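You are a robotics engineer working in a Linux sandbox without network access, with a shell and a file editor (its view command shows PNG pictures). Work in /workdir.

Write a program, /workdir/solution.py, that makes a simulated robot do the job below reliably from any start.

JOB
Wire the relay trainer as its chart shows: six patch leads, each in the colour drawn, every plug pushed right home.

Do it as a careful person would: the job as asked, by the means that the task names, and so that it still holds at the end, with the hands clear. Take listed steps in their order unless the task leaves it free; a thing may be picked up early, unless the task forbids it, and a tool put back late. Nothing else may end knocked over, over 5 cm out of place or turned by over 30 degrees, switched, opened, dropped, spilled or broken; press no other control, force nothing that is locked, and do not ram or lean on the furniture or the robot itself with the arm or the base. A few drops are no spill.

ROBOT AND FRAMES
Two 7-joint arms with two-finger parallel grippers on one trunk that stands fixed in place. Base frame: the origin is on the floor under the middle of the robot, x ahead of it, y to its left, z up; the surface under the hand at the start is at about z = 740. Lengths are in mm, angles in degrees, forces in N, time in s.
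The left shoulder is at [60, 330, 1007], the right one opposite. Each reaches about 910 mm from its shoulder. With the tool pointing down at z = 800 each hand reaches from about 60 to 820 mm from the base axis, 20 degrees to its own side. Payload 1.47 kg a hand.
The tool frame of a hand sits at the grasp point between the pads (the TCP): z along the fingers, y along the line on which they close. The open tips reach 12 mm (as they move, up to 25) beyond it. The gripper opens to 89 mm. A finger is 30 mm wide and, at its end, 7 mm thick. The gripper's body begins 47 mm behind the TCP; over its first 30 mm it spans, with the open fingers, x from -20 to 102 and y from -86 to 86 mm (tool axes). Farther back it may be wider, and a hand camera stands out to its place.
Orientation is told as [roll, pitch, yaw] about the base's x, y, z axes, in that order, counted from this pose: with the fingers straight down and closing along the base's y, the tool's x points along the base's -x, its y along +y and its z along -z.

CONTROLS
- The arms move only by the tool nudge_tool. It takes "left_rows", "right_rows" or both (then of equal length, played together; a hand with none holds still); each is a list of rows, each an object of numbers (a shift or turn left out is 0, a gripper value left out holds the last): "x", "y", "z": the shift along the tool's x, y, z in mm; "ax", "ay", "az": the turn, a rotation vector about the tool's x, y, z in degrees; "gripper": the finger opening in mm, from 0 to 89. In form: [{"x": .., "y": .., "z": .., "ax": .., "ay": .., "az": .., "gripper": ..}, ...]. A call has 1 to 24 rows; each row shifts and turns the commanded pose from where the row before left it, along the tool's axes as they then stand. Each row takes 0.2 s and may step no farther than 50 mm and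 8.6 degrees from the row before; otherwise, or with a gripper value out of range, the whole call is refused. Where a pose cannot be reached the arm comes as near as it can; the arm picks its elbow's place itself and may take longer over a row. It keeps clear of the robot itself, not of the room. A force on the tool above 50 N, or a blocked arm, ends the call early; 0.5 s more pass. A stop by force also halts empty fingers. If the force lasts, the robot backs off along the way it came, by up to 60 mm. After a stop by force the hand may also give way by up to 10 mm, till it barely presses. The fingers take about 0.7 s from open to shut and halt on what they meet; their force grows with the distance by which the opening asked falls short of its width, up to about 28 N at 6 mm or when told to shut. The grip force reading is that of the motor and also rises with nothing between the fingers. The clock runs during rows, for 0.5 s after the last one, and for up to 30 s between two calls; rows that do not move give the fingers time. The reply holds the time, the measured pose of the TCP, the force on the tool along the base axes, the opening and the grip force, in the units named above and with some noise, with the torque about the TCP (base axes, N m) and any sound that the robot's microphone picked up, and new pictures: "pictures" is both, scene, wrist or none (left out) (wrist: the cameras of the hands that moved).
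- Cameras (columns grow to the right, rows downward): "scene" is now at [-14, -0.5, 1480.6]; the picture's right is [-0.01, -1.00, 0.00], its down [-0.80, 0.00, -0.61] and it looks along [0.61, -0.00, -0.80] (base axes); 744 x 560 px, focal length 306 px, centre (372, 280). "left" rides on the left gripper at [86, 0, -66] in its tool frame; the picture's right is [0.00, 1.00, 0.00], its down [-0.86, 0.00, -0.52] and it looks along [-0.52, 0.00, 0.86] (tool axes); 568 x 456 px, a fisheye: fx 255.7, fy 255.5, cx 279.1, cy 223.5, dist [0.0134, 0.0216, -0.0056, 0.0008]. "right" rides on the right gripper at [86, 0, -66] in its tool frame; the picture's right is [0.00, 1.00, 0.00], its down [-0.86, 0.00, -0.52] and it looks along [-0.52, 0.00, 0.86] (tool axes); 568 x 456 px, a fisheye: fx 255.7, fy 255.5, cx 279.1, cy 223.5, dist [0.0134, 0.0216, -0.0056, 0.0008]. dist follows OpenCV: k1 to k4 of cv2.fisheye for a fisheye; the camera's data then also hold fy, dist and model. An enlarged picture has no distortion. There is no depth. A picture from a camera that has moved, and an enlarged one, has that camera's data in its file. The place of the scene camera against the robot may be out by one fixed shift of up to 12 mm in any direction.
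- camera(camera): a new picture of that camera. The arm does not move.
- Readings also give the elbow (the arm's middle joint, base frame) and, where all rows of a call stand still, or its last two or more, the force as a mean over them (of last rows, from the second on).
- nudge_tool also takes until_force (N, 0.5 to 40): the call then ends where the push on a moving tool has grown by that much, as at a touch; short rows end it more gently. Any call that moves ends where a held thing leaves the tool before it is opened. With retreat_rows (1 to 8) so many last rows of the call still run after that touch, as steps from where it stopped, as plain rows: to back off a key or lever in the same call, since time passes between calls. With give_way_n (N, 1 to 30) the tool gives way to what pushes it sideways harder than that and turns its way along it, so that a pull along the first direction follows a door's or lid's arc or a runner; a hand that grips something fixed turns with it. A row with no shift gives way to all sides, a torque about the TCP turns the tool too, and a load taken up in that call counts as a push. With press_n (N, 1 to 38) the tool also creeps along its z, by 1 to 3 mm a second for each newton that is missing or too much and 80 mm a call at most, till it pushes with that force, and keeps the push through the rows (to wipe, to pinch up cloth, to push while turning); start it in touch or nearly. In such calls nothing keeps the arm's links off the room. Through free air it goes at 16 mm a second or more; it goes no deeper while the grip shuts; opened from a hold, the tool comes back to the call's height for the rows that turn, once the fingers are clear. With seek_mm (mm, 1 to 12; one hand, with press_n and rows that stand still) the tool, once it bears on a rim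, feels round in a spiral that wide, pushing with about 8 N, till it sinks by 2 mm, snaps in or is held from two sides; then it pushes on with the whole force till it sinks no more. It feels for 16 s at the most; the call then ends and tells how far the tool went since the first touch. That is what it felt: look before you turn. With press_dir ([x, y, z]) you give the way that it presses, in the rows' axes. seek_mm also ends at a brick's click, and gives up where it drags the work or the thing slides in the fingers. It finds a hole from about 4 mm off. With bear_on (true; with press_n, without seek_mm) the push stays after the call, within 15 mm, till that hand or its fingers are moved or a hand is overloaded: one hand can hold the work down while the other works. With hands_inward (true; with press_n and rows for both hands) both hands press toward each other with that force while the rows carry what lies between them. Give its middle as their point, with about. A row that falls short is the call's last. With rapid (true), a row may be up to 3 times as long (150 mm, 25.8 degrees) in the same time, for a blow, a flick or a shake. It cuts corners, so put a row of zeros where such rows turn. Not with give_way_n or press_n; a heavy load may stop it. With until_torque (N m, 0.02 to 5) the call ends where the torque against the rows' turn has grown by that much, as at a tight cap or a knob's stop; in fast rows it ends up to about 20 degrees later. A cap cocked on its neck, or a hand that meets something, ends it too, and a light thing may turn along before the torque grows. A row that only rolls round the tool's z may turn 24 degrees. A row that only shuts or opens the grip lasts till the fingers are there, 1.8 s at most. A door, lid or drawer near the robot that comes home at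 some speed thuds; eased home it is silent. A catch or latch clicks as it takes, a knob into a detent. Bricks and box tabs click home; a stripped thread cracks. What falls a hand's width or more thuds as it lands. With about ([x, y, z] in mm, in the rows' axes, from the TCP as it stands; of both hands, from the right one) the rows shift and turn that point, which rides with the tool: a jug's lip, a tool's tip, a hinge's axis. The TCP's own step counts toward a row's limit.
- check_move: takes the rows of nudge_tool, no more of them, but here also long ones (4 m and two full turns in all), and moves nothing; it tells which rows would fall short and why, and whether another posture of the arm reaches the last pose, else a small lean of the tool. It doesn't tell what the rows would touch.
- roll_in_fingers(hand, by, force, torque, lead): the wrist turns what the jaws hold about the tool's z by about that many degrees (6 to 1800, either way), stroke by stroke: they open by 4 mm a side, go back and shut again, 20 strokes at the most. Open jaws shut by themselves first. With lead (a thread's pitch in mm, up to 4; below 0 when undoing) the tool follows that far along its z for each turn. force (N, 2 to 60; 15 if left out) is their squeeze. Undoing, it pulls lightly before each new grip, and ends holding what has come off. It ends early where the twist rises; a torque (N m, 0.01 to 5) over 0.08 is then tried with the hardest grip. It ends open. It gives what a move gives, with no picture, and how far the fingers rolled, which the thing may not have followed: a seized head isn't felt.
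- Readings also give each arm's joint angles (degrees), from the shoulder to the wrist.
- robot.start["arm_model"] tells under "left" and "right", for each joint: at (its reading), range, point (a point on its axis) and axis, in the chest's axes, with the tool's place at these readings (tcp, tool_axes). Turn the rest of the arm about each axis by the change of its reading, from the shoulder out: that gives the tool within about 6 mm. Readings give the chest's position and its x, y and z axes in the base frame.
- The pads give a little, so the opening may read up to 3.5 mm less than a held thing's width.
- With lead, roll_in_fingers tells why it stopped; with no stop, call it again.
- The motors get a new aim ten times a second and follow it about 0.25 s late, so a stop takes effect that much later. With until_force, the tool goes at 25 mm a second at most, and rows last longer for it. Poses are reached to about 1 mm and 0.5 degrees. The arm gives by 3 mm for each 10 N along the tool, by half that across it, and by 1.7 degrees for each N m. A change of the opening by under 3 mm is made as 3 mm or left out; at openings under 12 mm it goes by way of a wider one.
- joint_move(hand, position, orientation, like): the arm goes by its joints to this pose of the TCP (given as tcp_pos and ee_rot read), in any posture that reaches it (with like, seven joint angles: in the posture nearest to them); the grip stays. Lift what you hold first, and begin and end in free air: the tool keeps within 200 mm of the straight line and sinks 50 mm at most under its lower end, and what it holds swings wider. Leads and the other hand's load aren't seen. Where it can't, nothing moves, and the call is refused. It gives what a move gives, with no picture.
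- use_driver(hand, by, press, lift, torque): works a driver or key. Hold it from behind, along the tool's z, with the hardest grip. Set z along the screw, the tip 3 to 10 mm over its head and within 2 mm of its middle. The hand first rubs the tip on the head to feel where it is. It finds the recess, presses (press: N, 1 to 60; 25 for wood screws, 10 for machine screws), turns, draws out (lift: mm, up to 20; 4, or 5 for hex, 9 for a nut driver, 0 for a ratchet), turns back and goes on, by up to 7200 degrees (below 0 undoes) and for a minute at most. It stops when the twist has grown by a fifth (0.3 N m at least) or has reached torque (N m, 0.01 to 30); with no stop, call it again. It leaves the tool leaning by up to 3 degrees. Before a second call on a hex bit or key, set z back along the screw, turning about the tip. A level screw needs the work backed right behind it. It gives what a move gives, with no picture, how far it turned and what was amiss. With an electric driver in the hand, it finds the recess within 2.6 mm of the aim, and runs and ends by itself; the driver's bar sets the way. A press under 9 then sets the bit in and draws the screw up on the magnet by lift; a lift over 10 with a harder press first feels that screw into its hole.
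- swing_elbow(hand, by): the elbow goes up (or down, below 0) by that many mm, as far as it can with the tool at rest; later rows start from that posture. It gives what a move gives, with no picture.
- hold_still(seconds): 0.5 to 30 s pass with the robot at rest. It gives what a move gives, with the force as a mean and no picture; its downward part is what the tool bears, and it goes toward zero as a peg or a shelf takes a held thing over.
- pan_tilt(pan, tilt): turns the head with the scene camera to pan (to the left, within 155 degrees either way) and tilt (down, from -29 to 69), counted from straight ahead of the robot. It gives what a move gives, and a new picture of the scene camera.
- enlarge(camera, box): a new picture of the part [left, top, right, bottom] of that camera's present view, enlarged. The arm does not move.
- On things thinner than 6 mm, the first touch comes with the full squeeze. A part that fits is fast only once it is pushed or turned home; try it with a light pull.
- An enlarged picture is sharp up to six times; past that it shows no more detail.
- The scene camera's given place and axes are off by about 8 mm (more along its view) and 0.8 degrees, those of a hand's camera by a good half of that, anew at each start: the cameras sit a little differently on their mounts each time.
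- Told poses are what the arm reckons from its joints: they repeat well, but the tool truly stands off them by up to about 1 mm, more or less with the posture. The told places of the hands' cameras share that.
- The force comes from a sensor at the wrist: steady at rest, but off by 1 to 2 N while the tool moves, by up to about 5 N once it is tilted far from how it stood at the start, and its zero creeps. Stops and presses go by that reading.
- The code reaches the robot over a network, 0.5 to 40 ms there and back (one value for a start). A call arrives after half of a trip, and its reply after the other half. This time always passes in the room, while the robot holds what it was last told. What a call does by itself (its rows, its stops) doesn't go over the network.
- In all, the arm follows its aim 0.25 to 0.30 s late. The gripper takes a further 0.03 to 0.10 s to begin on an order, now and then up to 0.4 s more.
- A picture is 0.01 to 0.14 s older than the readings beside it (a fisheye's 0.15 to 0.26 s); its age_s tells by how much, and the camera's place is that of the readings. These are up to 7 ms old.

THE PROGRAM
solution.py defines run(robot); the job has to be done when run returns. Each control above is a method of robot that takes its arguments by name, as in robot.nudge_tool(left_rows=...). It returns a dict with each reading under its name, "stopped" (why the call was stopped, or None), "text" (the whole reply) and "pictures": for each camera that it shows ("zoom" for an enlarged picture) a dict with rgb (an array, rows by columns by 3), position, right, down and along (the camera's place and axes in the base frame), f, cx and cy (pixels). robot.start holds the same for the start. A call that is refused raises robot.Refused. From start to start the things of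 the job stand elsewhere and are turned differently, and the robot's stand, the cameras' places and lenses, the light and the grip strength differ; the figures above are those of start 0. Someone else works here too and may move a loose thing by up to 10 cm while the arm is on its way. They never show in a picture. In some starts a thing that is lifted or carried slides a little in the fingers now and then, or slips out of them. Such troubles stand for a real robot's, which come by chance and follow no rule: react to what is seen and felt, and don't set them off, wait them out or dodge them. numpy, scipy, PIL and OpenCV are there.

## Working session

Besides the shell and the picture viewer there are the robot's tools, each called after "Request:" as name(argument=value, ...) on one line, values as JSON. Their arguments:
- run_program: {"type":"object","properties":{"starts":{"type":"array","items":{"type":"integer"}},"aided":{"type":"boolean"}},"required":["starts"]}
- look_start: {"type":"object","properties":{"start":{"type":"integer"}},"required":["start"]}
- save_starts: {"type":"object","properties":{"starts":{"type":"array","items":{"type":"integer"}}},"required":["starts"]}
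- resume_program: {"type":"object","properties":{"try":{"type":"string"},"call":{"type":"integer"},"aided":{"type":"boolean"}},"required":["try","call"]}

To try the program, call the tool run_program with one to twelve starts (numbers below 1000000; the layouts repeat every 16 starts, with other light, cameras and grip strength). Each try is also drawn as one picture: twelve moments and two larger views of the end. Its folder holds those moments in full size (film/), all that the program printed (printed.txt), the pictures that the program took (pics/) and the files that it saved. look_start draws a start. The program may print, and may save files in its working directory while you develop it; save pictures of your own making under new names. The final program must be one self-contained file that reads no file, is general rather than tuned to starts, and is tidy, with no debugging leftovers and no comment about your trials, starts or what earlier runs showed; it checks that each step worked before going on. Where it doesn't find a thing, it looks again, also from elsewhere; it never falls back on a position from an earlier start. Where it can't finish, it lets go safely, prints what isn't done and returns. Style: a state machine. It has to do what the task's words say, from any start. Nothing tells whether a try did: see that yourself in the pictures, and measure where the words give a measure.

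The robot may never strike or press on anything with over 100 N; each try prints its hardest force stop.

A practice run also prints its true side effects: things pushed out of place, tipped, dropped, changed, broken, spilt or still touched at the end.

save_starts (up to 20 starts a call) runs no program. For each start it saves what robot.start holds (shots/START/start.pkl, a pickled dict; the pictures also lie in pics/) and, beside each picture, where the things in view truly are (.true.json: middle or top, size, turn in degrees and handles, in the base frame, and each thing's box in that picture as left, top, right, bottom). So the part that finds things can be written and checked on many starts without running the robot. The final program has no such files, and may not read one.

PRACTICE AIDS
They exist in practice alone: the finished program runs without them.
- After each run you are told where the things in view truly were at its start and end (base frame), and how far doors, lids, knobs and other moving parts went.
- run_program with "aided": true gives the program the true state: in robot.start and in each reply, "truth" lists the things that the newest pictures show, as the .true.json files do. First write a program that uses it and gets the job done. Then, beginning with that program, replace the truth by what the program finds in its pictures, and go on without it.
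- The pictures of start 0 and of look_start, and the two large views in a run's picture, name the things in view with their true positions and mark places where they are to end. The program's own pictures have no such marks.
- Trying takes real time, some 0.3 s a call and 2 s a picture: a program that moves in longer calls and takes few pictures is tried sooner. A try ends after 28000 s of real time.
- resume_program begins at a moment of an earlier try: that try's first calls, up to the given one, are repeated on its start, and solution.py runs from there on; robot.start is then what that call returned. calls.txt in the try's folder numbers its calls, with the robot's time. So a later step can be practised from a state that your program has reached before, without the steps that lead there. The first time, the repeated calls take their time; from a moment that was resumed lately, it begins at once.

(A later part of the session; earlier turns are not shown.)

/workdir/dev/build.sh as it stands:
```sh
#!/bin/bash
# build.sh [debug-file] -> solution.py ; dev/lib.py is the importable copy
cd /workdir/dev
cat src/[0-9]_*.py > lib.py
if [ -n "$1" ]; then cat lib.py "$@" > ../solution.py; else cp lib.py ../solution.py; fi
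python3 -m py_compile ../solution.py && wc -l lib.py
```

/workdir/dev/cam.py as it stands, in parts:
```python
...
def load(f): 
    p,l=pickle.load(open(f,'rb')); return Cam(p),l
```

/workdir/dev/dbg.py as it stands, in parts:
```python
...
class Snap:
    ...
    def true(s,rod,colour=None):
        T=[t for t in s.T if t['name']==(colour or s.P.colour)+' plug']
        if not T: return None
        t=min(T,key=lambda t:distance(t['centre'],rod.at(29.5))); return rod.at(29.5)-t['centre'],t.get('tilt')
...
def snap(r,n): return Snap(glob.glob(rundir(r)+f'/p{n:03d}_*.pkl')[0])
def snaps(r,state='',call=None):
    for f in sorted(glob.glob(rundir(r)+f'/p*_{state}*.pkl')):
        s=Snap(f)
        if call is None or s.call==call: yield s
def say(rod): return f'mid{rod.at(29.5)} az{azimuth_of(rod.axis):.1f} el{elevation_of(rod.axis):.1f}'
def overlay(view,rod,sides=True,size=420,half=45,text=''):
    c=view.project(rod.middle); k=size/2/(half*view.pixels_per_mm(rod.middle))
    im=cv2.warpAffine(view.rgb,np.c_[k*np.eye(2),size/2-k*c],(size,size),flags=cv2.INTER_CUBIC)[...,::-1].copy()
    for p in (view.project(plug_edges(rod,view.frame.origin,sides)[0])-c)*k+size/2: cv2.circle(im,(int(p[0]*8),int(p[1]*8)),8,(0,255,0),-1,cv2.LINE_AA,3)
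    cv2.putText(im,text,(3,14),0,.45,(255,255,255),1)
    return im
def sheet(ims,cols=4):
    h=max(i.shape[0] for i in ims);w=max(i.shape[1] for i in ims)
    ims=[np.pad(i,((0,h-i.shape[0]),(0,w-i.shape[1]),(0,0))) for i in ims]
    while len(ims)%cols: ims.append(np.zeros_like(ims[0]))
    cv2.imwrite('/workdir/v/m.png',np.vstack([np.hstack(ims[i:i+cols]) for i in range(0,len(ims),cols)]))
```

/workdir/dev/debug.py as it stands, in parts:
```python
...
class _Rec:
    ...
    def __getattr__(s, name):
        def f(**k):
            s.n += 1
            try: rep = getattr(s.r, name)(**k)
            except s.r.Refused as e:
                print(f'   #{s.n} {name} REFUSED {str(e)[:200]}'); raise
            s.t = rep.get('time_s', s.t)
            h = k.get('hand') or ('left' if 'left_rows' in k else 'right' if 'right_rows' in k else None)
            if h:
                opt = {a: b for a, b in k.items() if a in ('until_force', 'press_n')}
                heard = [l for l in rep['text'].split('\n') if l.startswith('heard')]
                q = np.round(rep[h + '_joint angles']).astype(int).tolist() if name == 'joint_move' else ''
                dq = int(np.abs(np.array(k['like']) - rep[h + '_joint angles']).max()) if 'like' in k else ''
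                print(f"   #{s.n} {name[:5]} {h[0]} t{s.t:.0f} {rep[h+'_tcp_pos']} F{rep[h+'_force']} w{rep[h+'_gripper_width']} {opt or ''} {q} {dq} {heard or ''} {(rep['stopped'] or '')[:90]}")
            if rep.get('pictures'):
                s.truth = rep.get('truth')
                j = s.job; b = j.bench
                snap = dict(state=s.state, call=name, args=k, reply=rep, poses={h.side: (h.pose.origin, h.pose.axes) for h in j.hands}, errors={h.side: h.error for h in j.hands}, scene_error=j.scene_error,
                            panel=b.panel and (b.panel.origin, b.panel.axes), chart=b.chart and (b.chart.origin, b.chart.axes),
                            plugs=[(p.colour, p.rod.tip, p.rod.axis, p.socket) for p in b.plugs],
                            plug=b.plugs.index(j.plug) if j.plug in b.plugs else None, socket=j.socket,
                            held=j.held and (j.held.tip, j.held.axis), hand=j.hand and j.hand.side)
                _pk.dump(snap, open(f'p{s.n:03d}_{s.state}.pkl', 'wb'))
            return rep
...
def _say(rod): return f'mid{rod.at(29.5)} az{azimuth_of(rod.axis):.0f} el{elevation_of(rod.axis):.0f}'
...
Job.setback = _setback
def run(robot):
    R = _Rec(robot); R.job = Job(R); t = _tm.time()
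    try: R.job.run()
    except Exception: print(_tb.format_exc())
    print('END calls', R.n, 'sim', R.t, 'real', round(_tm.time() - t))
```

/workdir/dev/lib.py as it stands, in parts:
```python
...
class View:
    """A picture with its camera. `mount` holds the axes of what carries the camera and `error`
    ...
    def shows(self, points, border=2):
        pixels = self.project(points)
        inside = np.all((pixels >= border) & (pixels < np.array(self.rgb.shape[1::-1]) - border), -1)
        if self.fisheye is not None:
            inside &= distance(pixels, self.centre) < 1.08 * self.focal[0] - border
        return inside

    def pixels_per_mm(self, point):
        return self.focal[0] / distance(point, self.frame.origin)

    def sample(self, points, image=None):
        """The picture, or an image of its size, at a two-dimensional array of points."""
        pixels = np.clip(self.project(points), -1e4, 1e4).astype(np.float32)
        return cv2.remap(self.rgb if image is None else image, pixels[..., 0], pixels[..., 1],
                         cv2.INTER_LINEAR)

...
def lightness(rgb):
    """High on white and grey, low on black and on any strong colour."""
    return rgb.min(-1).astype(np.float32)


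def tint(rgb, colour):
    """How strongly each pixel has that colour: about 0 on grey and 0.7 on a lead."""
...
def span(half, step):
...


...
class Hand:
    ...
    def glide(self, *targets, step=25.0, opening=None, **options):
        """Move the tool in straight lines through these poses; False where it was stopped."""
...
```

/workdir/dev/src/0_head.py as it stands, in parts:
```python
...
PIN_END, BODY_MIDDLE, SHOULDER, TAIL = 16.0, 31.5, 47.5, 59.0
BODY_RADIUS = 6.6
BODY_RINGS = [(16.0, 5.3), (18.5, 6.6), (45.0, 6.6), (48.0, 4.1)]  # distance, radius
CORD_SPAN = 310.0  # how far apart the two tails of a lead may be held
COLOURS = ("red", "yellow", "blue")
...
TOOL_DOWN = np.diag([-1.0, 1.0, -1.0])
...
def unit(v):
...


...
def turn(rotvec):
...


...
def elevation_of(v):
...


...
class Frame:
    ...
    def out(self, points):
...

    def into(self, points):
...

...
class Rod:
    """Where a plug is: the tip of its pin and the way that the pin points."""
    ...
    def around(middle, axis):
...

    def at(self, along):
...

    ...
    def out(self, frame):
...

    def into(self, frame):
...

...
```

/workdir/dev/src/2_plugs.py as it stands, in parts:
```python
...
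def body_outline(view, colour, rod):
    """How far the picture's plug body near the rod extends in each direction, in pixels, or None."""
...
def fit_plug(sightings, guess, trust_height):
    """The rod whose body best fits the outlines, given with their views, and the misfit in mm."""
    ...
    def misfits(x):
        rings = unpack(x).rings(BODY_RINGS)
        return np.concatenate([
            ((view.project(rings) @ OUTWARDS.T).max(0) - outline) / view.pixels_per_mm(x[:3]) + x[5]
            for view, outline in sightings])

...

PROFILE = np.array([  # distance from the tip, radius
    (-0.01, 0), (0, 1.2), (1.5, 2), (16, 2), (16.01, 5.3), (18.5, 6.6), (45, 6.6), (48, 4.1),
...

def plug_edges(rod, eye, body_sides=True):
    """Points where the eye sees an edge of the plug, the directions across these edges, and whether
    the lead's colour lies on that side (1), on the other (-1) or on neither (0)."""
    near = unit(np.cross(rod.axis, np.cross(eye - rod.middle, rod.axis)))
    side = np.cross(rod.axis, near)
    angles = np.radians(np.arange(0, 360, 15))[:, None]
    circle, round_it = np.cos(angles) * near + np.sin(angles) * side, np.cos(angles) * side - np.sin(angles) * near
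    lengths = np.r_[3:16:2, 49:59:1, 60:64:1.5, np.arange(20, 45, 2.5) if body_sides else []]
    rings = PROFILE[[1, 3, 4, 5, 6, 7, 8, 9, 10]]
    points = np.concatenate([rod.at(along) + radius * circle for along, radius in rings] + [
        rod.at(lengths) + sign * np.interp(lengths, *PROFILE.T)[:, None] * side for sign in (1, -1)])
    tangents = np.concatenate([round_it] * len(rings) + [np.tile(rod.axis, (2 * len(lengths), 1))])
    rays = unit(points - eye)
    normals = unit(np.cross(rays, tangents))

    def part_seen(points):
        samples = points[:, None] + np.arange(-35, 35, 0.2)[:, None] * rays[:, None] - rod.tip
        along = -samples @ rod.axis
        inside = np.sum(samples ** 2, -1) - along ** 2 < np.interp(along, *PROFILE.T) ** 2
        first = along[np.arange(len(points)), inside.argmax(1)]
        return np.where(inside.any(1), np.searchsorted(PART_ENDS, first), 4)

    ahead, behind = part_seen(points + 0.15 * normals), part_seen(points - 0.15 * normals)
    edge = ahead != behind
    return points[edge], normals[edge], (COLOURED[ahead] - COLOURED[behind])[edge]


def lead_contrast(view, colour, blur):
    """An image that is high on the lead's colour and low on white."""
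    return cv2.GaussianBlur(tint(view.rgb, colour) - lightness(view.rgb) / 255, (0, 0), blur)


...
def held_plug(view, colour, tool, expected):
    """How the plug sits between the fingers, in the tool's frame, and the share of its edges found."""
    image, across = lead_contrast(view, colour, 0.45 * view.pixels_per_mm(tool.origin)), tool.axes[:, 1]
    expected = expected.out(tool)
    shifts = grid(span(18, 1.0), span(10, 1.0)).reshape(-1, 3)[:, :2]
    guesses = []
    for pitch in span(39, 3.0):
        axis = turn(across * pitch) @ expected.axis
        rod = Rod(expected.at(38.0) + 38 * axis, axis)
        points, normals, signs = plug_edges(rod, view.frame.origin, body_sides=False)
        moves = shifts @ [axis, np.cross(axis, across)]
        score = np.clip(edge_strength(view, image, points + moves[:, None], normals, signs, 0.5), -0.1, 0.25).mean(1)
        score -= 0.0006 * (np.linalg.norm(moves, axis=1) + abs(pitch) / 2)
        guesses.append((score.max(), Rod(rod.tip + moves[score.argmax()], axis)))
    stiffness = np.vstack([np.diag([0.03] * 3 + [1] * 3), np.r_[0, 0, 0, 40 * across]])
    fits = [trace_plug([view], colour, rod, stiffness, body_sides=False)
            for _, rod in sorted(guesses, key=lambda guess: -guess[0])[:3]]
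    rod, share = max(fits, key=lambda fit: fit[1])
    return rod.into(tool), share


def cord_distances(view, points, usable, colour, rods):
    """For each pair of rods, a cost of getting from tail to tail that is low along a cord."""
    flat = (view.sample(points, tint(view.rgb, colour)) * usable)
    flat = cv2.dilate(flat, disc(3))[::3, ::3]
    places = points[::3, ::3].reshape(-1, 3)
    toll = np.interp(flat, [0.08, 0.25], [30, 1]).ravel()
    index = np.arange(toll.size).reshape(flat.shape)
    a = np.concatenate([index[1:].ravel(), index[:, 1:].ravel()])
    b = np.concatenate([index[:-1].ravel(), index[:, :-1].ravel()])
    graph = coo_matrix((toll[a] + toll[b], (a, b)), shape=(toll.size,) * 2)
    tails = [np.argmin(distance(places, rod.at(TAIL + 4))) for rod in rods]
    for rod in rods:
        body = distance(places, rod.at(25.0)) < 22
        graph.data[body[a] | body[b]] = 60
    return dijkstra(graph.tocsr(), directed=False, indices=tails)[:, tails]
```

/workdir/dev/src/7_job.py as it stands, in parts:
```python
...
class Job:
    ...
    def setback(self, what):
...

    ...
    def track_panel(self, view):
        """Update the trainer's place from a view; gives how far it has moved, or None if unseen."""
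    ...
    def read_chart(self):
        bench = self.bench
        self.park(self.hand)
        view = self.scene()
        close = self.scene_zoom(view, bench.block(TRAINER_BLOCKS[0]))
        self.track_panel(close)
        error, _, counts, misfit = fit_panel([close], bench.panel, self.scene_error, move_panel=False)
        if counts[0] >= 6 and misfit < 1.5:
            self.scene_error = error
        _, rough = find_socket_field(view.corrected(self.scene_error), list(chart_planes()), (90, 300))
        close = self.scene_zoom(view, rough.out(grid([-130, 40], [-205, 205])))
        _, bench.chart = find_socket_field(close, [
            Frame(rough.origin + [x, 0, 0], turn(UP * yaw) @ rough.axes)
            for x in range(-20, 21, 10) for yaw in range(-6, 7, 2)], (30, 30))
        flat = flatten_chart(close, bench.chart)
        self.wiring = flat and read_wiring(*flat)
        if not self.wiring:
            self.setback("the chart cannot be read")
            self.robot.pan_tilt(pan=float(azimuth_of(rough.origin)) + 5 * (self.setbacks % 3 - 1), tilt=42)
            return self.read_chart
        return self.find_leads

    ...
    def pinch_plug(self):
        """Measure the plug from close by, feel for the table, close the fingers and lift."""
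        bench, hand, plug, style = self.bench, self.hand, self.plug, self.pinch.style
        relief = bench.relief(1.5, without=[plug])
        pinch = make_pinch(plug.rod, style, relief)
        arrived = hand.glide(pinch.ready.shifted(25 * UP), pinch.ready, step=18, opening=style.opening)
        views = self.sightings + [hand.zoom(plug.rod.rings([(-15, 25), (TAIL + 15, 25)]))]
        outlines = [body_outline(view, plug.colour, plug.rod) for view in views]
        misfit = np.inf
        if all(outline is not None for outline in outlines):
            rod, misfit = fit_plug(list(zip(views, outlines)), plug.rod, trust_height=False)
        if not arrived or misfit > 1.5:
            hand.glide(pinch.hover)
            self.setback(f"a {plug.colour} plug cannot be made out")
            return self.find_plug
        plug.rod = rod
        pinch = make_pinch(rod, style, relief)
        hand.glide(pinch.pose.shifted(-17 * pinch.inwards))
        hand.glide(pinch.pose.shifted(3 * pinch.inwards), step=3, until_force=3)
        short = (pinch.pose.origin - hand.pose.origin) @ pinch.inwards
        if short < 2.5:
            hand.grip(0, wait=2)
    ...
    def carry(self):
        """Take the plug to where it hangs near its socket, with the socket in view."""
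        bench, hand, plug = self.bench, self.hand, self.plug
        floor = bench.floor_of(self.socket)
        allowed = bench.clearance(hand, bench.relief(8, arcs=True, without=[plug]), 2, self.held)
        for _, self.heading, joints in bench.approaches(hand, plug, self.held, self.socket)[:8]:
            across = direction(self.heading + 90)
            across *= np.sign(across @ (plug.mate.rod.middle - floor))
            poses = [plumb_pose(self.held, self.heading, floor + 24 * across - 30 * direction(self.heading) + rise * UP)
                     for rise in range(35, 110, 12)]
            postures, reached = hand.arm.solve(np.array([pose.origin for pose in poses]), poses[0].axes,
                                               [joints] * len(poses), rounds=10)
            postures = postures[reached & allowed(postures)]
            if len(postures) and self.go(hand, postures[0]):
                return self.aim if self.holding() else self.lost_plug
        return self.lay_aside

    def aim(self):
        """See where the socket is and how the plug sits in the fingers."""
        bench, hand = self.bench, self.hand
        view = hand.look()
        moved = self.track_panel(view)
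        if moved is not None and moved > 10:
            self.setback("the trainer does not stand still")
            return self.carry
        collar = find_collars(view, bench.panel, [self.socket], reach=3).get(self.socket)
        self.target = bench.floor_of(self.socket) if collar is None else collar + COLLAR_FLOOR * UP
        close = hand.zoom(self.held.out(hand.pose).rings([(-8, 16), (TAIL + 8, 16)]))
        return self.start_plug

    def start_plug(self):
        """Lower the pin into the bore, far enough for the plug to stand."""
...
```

View /workdir/v/m.png

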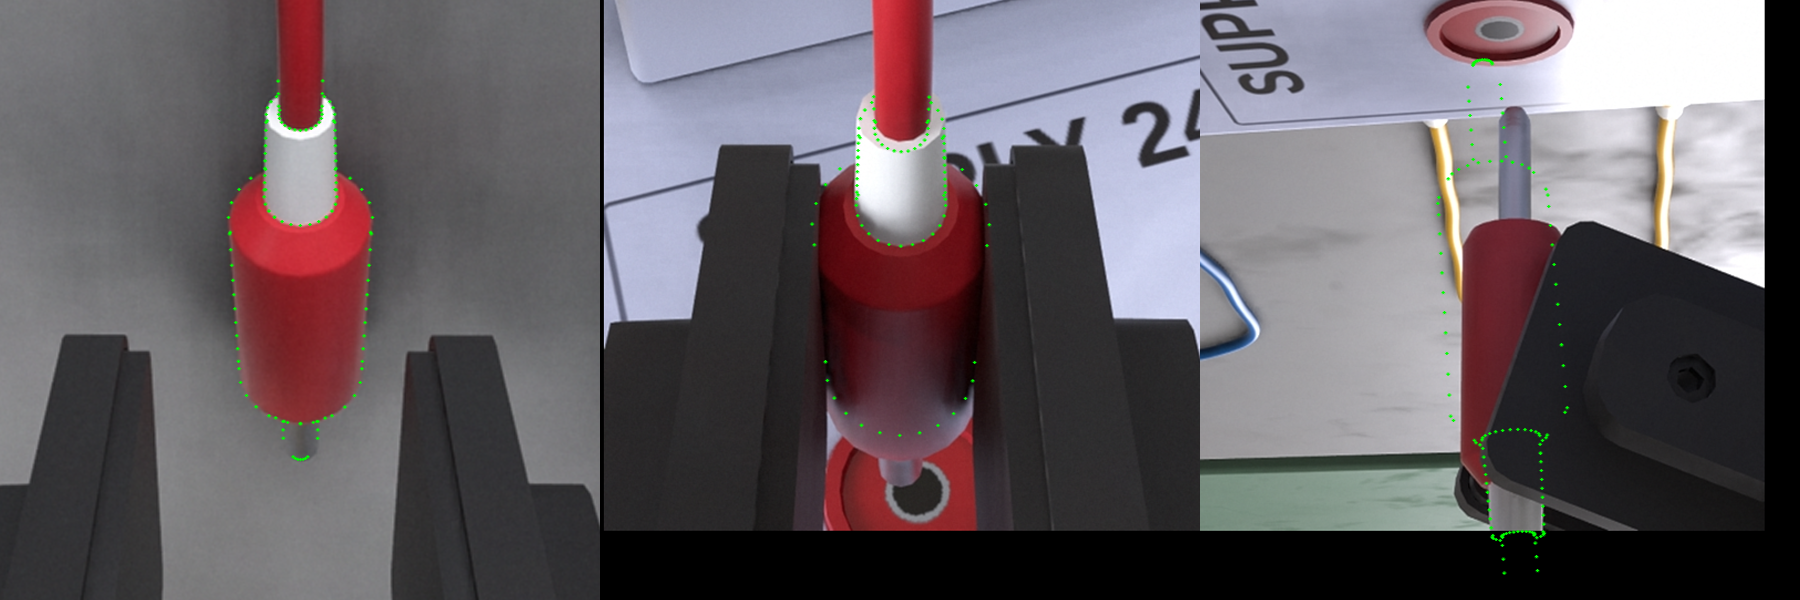

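```bash
cd /workdir/dev; cat > edge.py <<'E'
def plug_edges(rod, eye, held):
    """Points where the eye sees an edge of the plug, the directions across these edges, and whether
    the lead's colour lies on that side (1), on the other (-1) or need not lie on either (0).
    The pads hide the flanks of a held plug, and its front end mirrors the panel."""
    near = unit(np.cross(rod.axis, np.cross(eye - rod.middle, rod.axis)))
    side = np.cross(rod.axis, near)
    angles = np.radians(np.arange(0, 360, 12))[:, None]
    circle = np.cos(angles) * near + np.sin(angles) * side
    rings = PROFILE[[1, 3, 4, 5, 6, 7, 8, 9, 10]]
    lengths = np.r_[3:16:2, 20:45:2.5, 49.5:59:1.5]
    flank = np.interp(lengths, *PROFILE.T)[:, None] * side
    points = np.concatenate([rod.at(along) + radius * circle for along, radius in rings]
                            + [rod.at(lengths) + flank, rod.at(lengths) - flank])
    tangents = np.concatenate([np.cross(rod.axis, circle)] * len(rings) + [[rod.axis] * 2 * len(lengths)])
    rays = unit(points - eye)
    normals = unit(np.cross(rays, tangents))

    def part_seen(through):
        samples = through[:, None] + np.arange(-35, 35, 0.2)[:, None] * rays[:, None] - rod.tip
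        along = -samples @ rod.axis
        inside = np.sum(samples ** 2, -1) - along ** 2 < np.interp(along, *PROFILE.T) ** 2
        first = along[np.arange(len(through)), inside.argmax(1)]
        return np.where(inside.any(1), np.searchsorted(PART_ENDS, first), len(PART_ENDS) + 1)

    ahead, behind = part_seen(points + 0.15 * normals), part_seen(points - 0.15 * normals)
    edge, signs = ahead != behind, PART_COLOURED[ahead] - PART_COLOURED[behind]
    if held:
        edge &= np.abs((points - rod.tip) @ side) < 4.8
        signs *= (points - rod.middle) @ rod.axis < 0
    return points[edge], normals[edge], signs[edge]


def lead_contrast(view, colour, blur):
    """An image that is high on the lead's colour and low on white."""
    return cv2.GaussianBlur(tint(view.rgb, colour) - lightness(view.rgb) / 255, (0, 0), blur)


def edge_strength(view, image, points, normals, signs, width):
    step = view.sample(points + width * normals, image) - view.sample(points - width * normals, image)
    return np.where(signs == 0, np.abs(step), signs * step)


def trace_plug(view, colour, rod, expected, stiffness, held=False):
    """Move the rod onto the plug's edges. The matrix `stiffness` acts on how far its middle and its
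    axis are from the expected ones. Gives the rod and the share of its edges that were found."""
    image = lead_contrast(view, colour, 0.8)
    width = max(0.25, 0.8 / view.pixels_per_mm(rod.middle))
    for reach in 2.5, 1.8, 1.2, 0.8, 0.8:
        points, normals, signs = plug_edges(rod, view.frame.origin, held)
        offsets = span(reach, 0.1)
        strength = edge_strength(view, image, points[:, None] + offsets[:, None] * normals[:, None],
                                 normals[:, None], signs[:, None], width)
        best = np.argmax(strength * (1 - 0.3 * (offsets / reach) ** 2), axis=1)
        clear = np.clip(strength.max(1) / 0.2, 0, 1) * (best > 0) * (best < len(offsets) - 1) * view.shows(points)
        rows = np.c_[normals, normals * ((points - rod.middle) @ rod.axis)[:, None]]
        drift = np.r_[rod.middle - expected.middle, rod.axis - expected.axis]
        change = np.zeros(6)
        for _ in range(6):
            trust = clear / np.hypot(1, (rows @ change - offsets[best]) / (0.25 * reach)) ** 1.5
            change = np.linalg.lstsq(np.vstack([rows * trust[:, None], stiffness, np.r_[0, 0, 0, 1e3 * rod.axis]]),
                                     np.r_[offsets[best] * trust, -stiffness @ drift, 0], rcond=None)[0]
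        rod = Rod.around(rod.middle + change[:3], unit(rod.axis + change[3:]))
    return rod, np.mean((clear > 0.25) & (np.abs(rows @ change - offsets[best]) < 0.4))


def measure_lying_plug(views, colour, rough):
    """The plug's place from a far and a close view, and the share of its edges that were found."""
    sightings = [(view, body_outline(view, colour, rough)) for view in views]
    guesses = [rough]
    if sightings[-1][1] is not None:
        guesses = [fit_plug(sightings[-1:], rough, trust_height=True)[0]]
    flat, share = trace_plug(views[-1], colour, guesses[0], guesses[0], np.diag([0.03, 0.03, 2, 1, 1, 100]))
    if all(outline is not None for _, outline in sightings):
        guesses.append(fit_plug(sightings, rough, trust_height=False)[0])
    fits = [(flat, share + 0.08)] + [trace_plug(views[-1], colour, guess, guess, np.diag([0.05] * 3 + [1] * 3))
                                     for guess in guesses]
    return max(fits, key=lambda fit: fit[1])


def measure_held_plug(view, colour, tool, expected):
    """How the plug sits between the fingers, in the tool's frame, and the share of its edges found.
    It may have turned about the pinch and slid, more readily along itself than across."""
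    image, closing = lead_contrast(view, colour, 0.3 * view.pixels_per_mm(tool.origin)), tool.axes[:, 1]
    expected = expected.out(tool)
    shifts = np.stack(np.meshgrid(span(16, 0.8), span(8, 0.8), span(0.8, 0.8)), -1).reshape(-1, 3)
    guesses = []
    for pitch in span(42, 3.0):
        axis = turn(closing * pitch) @ expected.axis
        rod = Rod(expected.at(PINCHED_AT) + PINCHED_AT * axis, axis)
        points, normals, signs = plug_edges(rod, view.frame.origin, held=True)
        moves = shifts @ [axis, np.cross(axis, closing), closing]
        strength = edge_strength(view, image, points + moves[:, None], normals, signs, 0.45)
        score = np.clip(strength, -0.1, 0.3).mean(1) - np.abs(shifts) @ [0.0006, 0.002, 0] - 0.0003 * abs(pitch)
        guesses.append((score.max(), Rod(rod.tip + moves[score.argmax()], axis)))
    fits = []
    for _, rod in sorted(guesses, key=lambda guess: -guess[0])[:3]:
        across = np.cross(rod.axis, closing)
        stiffness = np.array([np.r_[0.4 * across, 0.4 * (BODY_MIDDLE - PINCHED_AT) * across],
                              np.r_[0.05 * rod.axis, 0, 0, 0], np.r_[0, 0, 0, across], np.r_[0, 0, 0, 30 * closing]])
        fits.append(trace_plug(view, colour, rod, expected, stiffness, held=True))
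    rod, share = max(fits, key=lambda fit: fit[1])
    return rod.into(tool), share
E
python3 - <<'E'
s=open('src/2_plugs.py').read()
i=s.index('PROFILE = np');j=s.index('def cord_distances')
s=s[:i]+open('edge.py').read()+'\n\n'+s[j:]
s=s.replace("rings(BODY_RINGS)","rings(PROFILE[4:8])")
open('src/2_plugs.py','w').write(s)
s=open('src/0_head.py').read()
s=s.replace('''BODY_RADIUS = 6.6
BODY_RINGS = [(16.0, 5.3), (18.5, 6.6), (45.0, 6.6), (48.0, 4.1)]  # distance, radius
''','''PINCHED_AT = 38.0
BODY_RADIUS = 6.5
PROFILE = np.array([  # distance, radius
    (-0.01, 0), (0, 1.2), (1.5, 2), (16.2, 2), (16.21, 5.45), (18.5, 6.5), (45.1, 6.5), (48.1, 4.1),
    (48.11, 3.3), (59, 2.85), (59.01, 1.75), (75, 1.75), (75.01, 0)])
PART_ENDS = [16.205, 48.105, 59.005]       # between pin, body, sleeve and cord
PART_COLOURED = np.array([0, 1, 0, 1, 0])  # these four, and the background
''')
open('src/0_head.py','w').write(s)
s=open('dbg.py').read()
s=s.replace("sides=True","held=False").replace("origin,sides)","origin,held)")
open('dbg.py','w').write(s)
s=open('src/7_job.py').read()
s=s.replace("        self.track_panel(close)\n","")
a=s.index("        outlines = [body_outline(view, plug.colour");b=s.index("            hand.glide(pinch.hover)\n            self.setback(f\"a {plug.colour} plug cannot be made out")
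s=s[:a]+'''        rod, share = measure_lying_plug(views, plug.colour, plug.rod)
        if not arrived or share < 0.5:
'''+s[b:]
s=s.replace("floor + 24 * across","floor + 42 * across")
s=s.replace('''        return self.start_plug

''','''        held, share = measure_held_plug(close, self.plug.colour, hand.pose, self.held)
        if share > 0.5:
            self.held = held
        return self.start_plug

''',1)
open('src/7_job.py','w').write(s)
s=open('debug.py').read()
s=s.replace("REFUSED {str(e)[:200]}'","REFUSED {str(e)[:200]} {np.array(k.get(\"position\",0))} {np.array(k.get(\"like\",0))}'")
s=s.replace("def run(robot):","""Job.SETBACKS_PER_PLUG = 6
def _spy(name):
    orig = globals()[name]
    def g(*a, **k):
        r = orig(*a, **k); print(f'   {name} {_say(r[0])} share {r[1]:.2f}'); return r
    globals()[name] = g
_spy('measure_lying_plug'); _spy('measure_held_plug')
def run(robot):""")
open('debug.py','w').write(s)
E
./build.sh debug.py; cat > u3.py <<'E'
from dbg import *
a,b=snap('013',31),snap('013',33)
r,sh=measure_lying_plug([a.view,b.view],'red',b.P.rod);print(say(r),sh,b.true(r))
ims=[overlay(b.view,r)]
H=Rod(np.array([-37.,0,31.]),unit(np.array([-.992,0,.12])))
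for s in list(snaps('013','aim','enlarge'))[:6]:
    t=time.time();r,sh=measure_held_plug(s.view,'red',s.tool,H);w=r.out(s.tool)
    print(r.tip,r.axis,r.at(38),round(sh,2),'tilt %.1f'%(90+elevation_of(w.axis)),s.true(w),round(time.time()-t,1))
    ims.append(overlay(s.view,w,True,half=30))
p,l=pickle.load(open('/workdir/runs/007_start0/d2.pkl','rb'))
t=Frame(np.array(l['left_tcp_pos']),Rotation.from_euler('xyz',l['left_ee_rot'],degrees=True).as_matrix()@TOOL_DOWN)
v=View(p,t.axes,b.errors['left']);h,sh=measure_held_plug(v,'red',t,Rod(np.array([-32,0,36.]),np.array([-.94,0,.342])));print(h,sh)
ims.append(overlay(v,h.out(t),True,half=30))
sheet(ims)
E
python3 u3.py
```

```text
1567 lib.py
mid[435.89 161.54 746.45] az-72.6 el-0.0 1.0338461538461539 (array([-0.11, -0.46,  0.45]), 90)
[-37.59   0.36  29.98] [-1.    0.02  0.1 ] [ 0.23 -0.22 26.33] 0.78 tilt 14.4 (array([ 0.9 ,  0.57, -2.58]), 13) 1.2
[-37.96  -0.24  25.68] [-1.    0.   -0.02] [ 0.03 -0.31 26.31] 0.88 tilt 21.0 (array([ 0.57,  0.51, -2.81]), 20) 1.1
[-37.85  -0.15  25.39] [-1.    0.   -0.02] [ 0.14 -0.15 26.16] 0.92 tilt 21.1 (array([ 0.28,  0.11, -2.6 ]), 20) 1.1
[-37.95  -0.25  25.68] [-1.    0.   -0.02] [ 0.04 -0.3  26.39] 0.74 tilt 21.0 (array([ 0.26, -0.04, -2.68]), 20) 1.1
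[-38.21  -0.41  25.59] [-1.    0.   -0.02] [-0.22 -0.41 26.41] 0.75 tilt 21.1 (array([ 0.87,  0.58, -2.52]), 20) 1.1
[-37.88  -0.11  25.39] [-1.    0.   -0.02] [ 0.11 -0.15 26.2 ] 0.92 tilt 21.1 (array([ 0.1 , -0.16, -2.74]), 20) 1.1
Rod(tip=array([-33.95,   0.26,  35.51]), axis=array([-0.95,  0.  ,  0.32])) 0.8481012658227848
```

View /workdir/v/m.png

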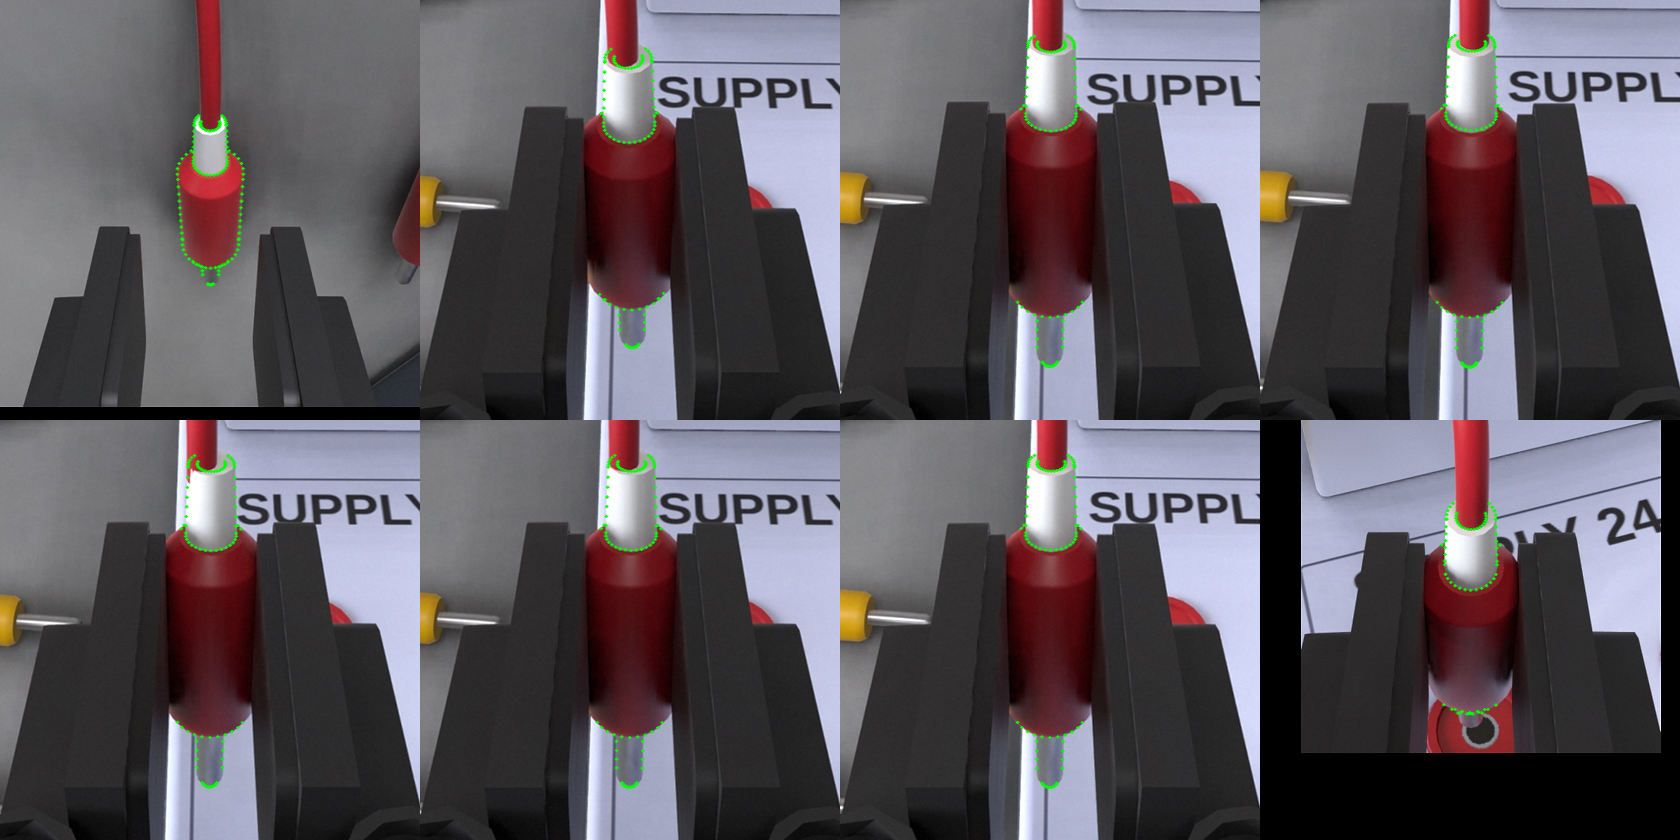

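Request:
run_program(starts=[0], aided=true)

```text
start 0: the program ran to its end; ended at 414 s after 320 calls; force stops 1, the hardest at 66 N; side effects: none; picture: runs/014_start0/film.png
truly, at the start (base frame, mm): red patch lead middle [422.0, 284.0, 743.0]; red plug middle [436.0, 162.0, 746.0], turned 57.0 degrees; red plug middle [482.0, 176.0, 746.0], turned 52.0 degrees; red patch lead middle [643.0, -383.0, 743.0]; red plug middle [640.0, -260.0, 746.0], turned 134.0 degrees; red plug middle [688.0, -268.0, 746.0], turned 12.0 degrees; yellow patch lead middle [629.0, 383.0, 743.0]; yellow plug middle [599.0, 263.0, 746.0], turned 140.0 degrees; yellow plug middle [647.0, 261.0, 746.0], turned 96.0 degrees; yellow patch lead middle [791.0, -301.0, 743.0]; yellow plug middle [811.0, -180.0, 746.0], turned 144.0 degrees; yellow plug middle [856.0, -197.0, 746.0], turned 7.0 degrees; blue patch lead middle [754.0, 401.0, 743.0]; blue plug middle [722.0, 282.0, 746.0], turned 25.0 degrees; blue plug middle [770.0, 279.0, 746.0], turned 111.0 degrees; blue patch lead middle [471.0, -330.0, 743.0]
truly, at the end (base frame, mm): red patch lead middle [610.0, 176.0, 806.0]; red plug middle [624.0, 176.0, 799.0], turned -176.0 degrees; red plug middle [627.0, 71.0, 799.0], turned -132.0 degrees; red patch lead middle [577.0, 56.0, 819.0]; red plug middle [630.0, -30.0, 799.0], turned 2.0 degrees; red plug middle [625.0, 131.0, 799.0], turned 27.0 degrees; yellow patch lead middle [702.0, 130.0, 844.0]; yellow plug middle [628.0, 14.0, 799.0], turned 171.0 degrees; yellow plug middle [664.0, 219.0, 749.0], turned -57.0 degrees; yellow patch lead middle [668.0, -100.0, 834.0]; yellow plug middle [632.0, -126.0, 799.0], turned -1.0 degrees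; yellow plug middle [569.0, -75.0, 801.0], turned -78.0 degrees; blue patch lead middle [754.0, 401.0, 743.0]; blue plug middle [722.0, 282.0, 746.0], turned 25.0 degrees; blue plug middle [770.0, 279.0, 746.0], turned 111.0 degrees; blue patch lead middle [471.0, -330.0, 743.0]
15.7, 835.5] F[-2.9, 2.2, 37.8] w5.9 {'press_n': 38}   ['heard: snap'] 
   #298 nudge l t398 [613.1, 18.4, 820.9] F[0.7, 1.4, 0.9] w24.2     
   #299 nudge l t400 [577.5, 23.6, 876.9] F[0.9, 1.2, 0.9] w24.2     
> choose 
> find_plug ('yellow', 'S4', 'mid[646.1 262.8 746.5] az-92 el-0')
   #300 joint l t402 [504.5, 86.8, 916.0] F[1.0, 1.1, 0.6] w24.2  [44, 7, 2, 149, 48, -35, 8] 1  
   #301 joint l t403 [551.8, 149.0, 895.7] F[0.7, 1.0, 0.4] w24.2  [33, 3, -9, 143, 28, -2, 38] 7  
   #302 joint l t405 [598.6, 212.1, 928.8] F[0.3, 0.2, -0.1] w24.2  [9, 7, 1, 121, 21, 35, 59] 0  
   #303 joint l t407 [646.5, 273.1, 853.3] F[0.1, 0.0, -0.4] w24.2  [-4, 30, 4, 96, 22, 56, 75] 0  
  !! setback 0 a yellow plug does not lie still
   Style(lean=20, roll=0, skew=0, flip=False) depth 6.5
   truth [664.0, 219.0, 749.0] 75 est-truth [ 0.7 -3.9 -2.5]
> find_plug ('yellow', 'S4', 'mid[664.7 215.1 746.5] az164 el-0')
  !! setback 1 a yellow plug cannot be reached
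   Style(lean=20, roll=0, skew=0, flip=False) depth 6.5
   truth [664.0, 219.0, 749.0] 75 est-truth [ 0.7 -3.9 -2.5]
> search_plug 
   #305 joint l t410 [379.5, 599.4, 1000.6] F[-0.1, 0.1, -0.8] w24.2  [-37, -11, -3, 123, 0, 68, -40] 3  
> find_plug ('yellow', 'S4', 'mid[664.7 215.1 746.5] az164 el-0')
  !! setback 2 a yellow plug cannot be reached
   Style(lean=20, roll=0, skew=0, flip=False) depth 6.5
   truth [664.0, 219.0, 749.0] 75 est-truth [ 0.7 -3.9 -2.5]
> search_plug 
> find_plug ('yellow', 'S4', 'mid[664.7 215.1 746.5] az164 el-0')
  !! setback 3 a yellow plug cannot be reached
   Style(lean=20, roll=0, skew=0, flip=False) depth 6.5
   truth [664.0, 219.0, 749.0] 75 est-truth [ 0.7 -3.9 -2.5]
> search_plug 
> find_plug ('yellow', 'S4', 'mid[664.7 215.1 746.5] az164 el-0')
  !! setback 4 a yellow plug cannot be reached
   Style(lean=20, roll=0, skew=0, flip=False) depth 6.5
   truth [664.0, 219.0, 749.0] 75 est-truth [ 0.7 -3.9 -2.5]
> search_plug 
> find_plug ('yellow', 'S4', 'mid[664.7 215.1 746.5] az164 el-0')
  !! setback 5 a yellow plug cannot be reached
   Style(lean=20, roll=0, skew=0, flip=False) depth 6.5
   truth [664.0, 219.0, 749.0] 75 est-truth [ 0.7 -3.9 -2.5]
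> search_plug 
> find_plug ('yellow', 'S4', 'mid[664.7 215.1 746.5] az164 el-0')
  !! setback 6 a yellow plug cannot be reached
Giving up: a yellow plug cannot be reached.
> finish 
Not done: the yellow lead from A1 to S4.
Not done: the blue lead from -1 to A2.
Not done: the blue lead from -2 to X2.
END calls 320 sim 410.5 real 812
```

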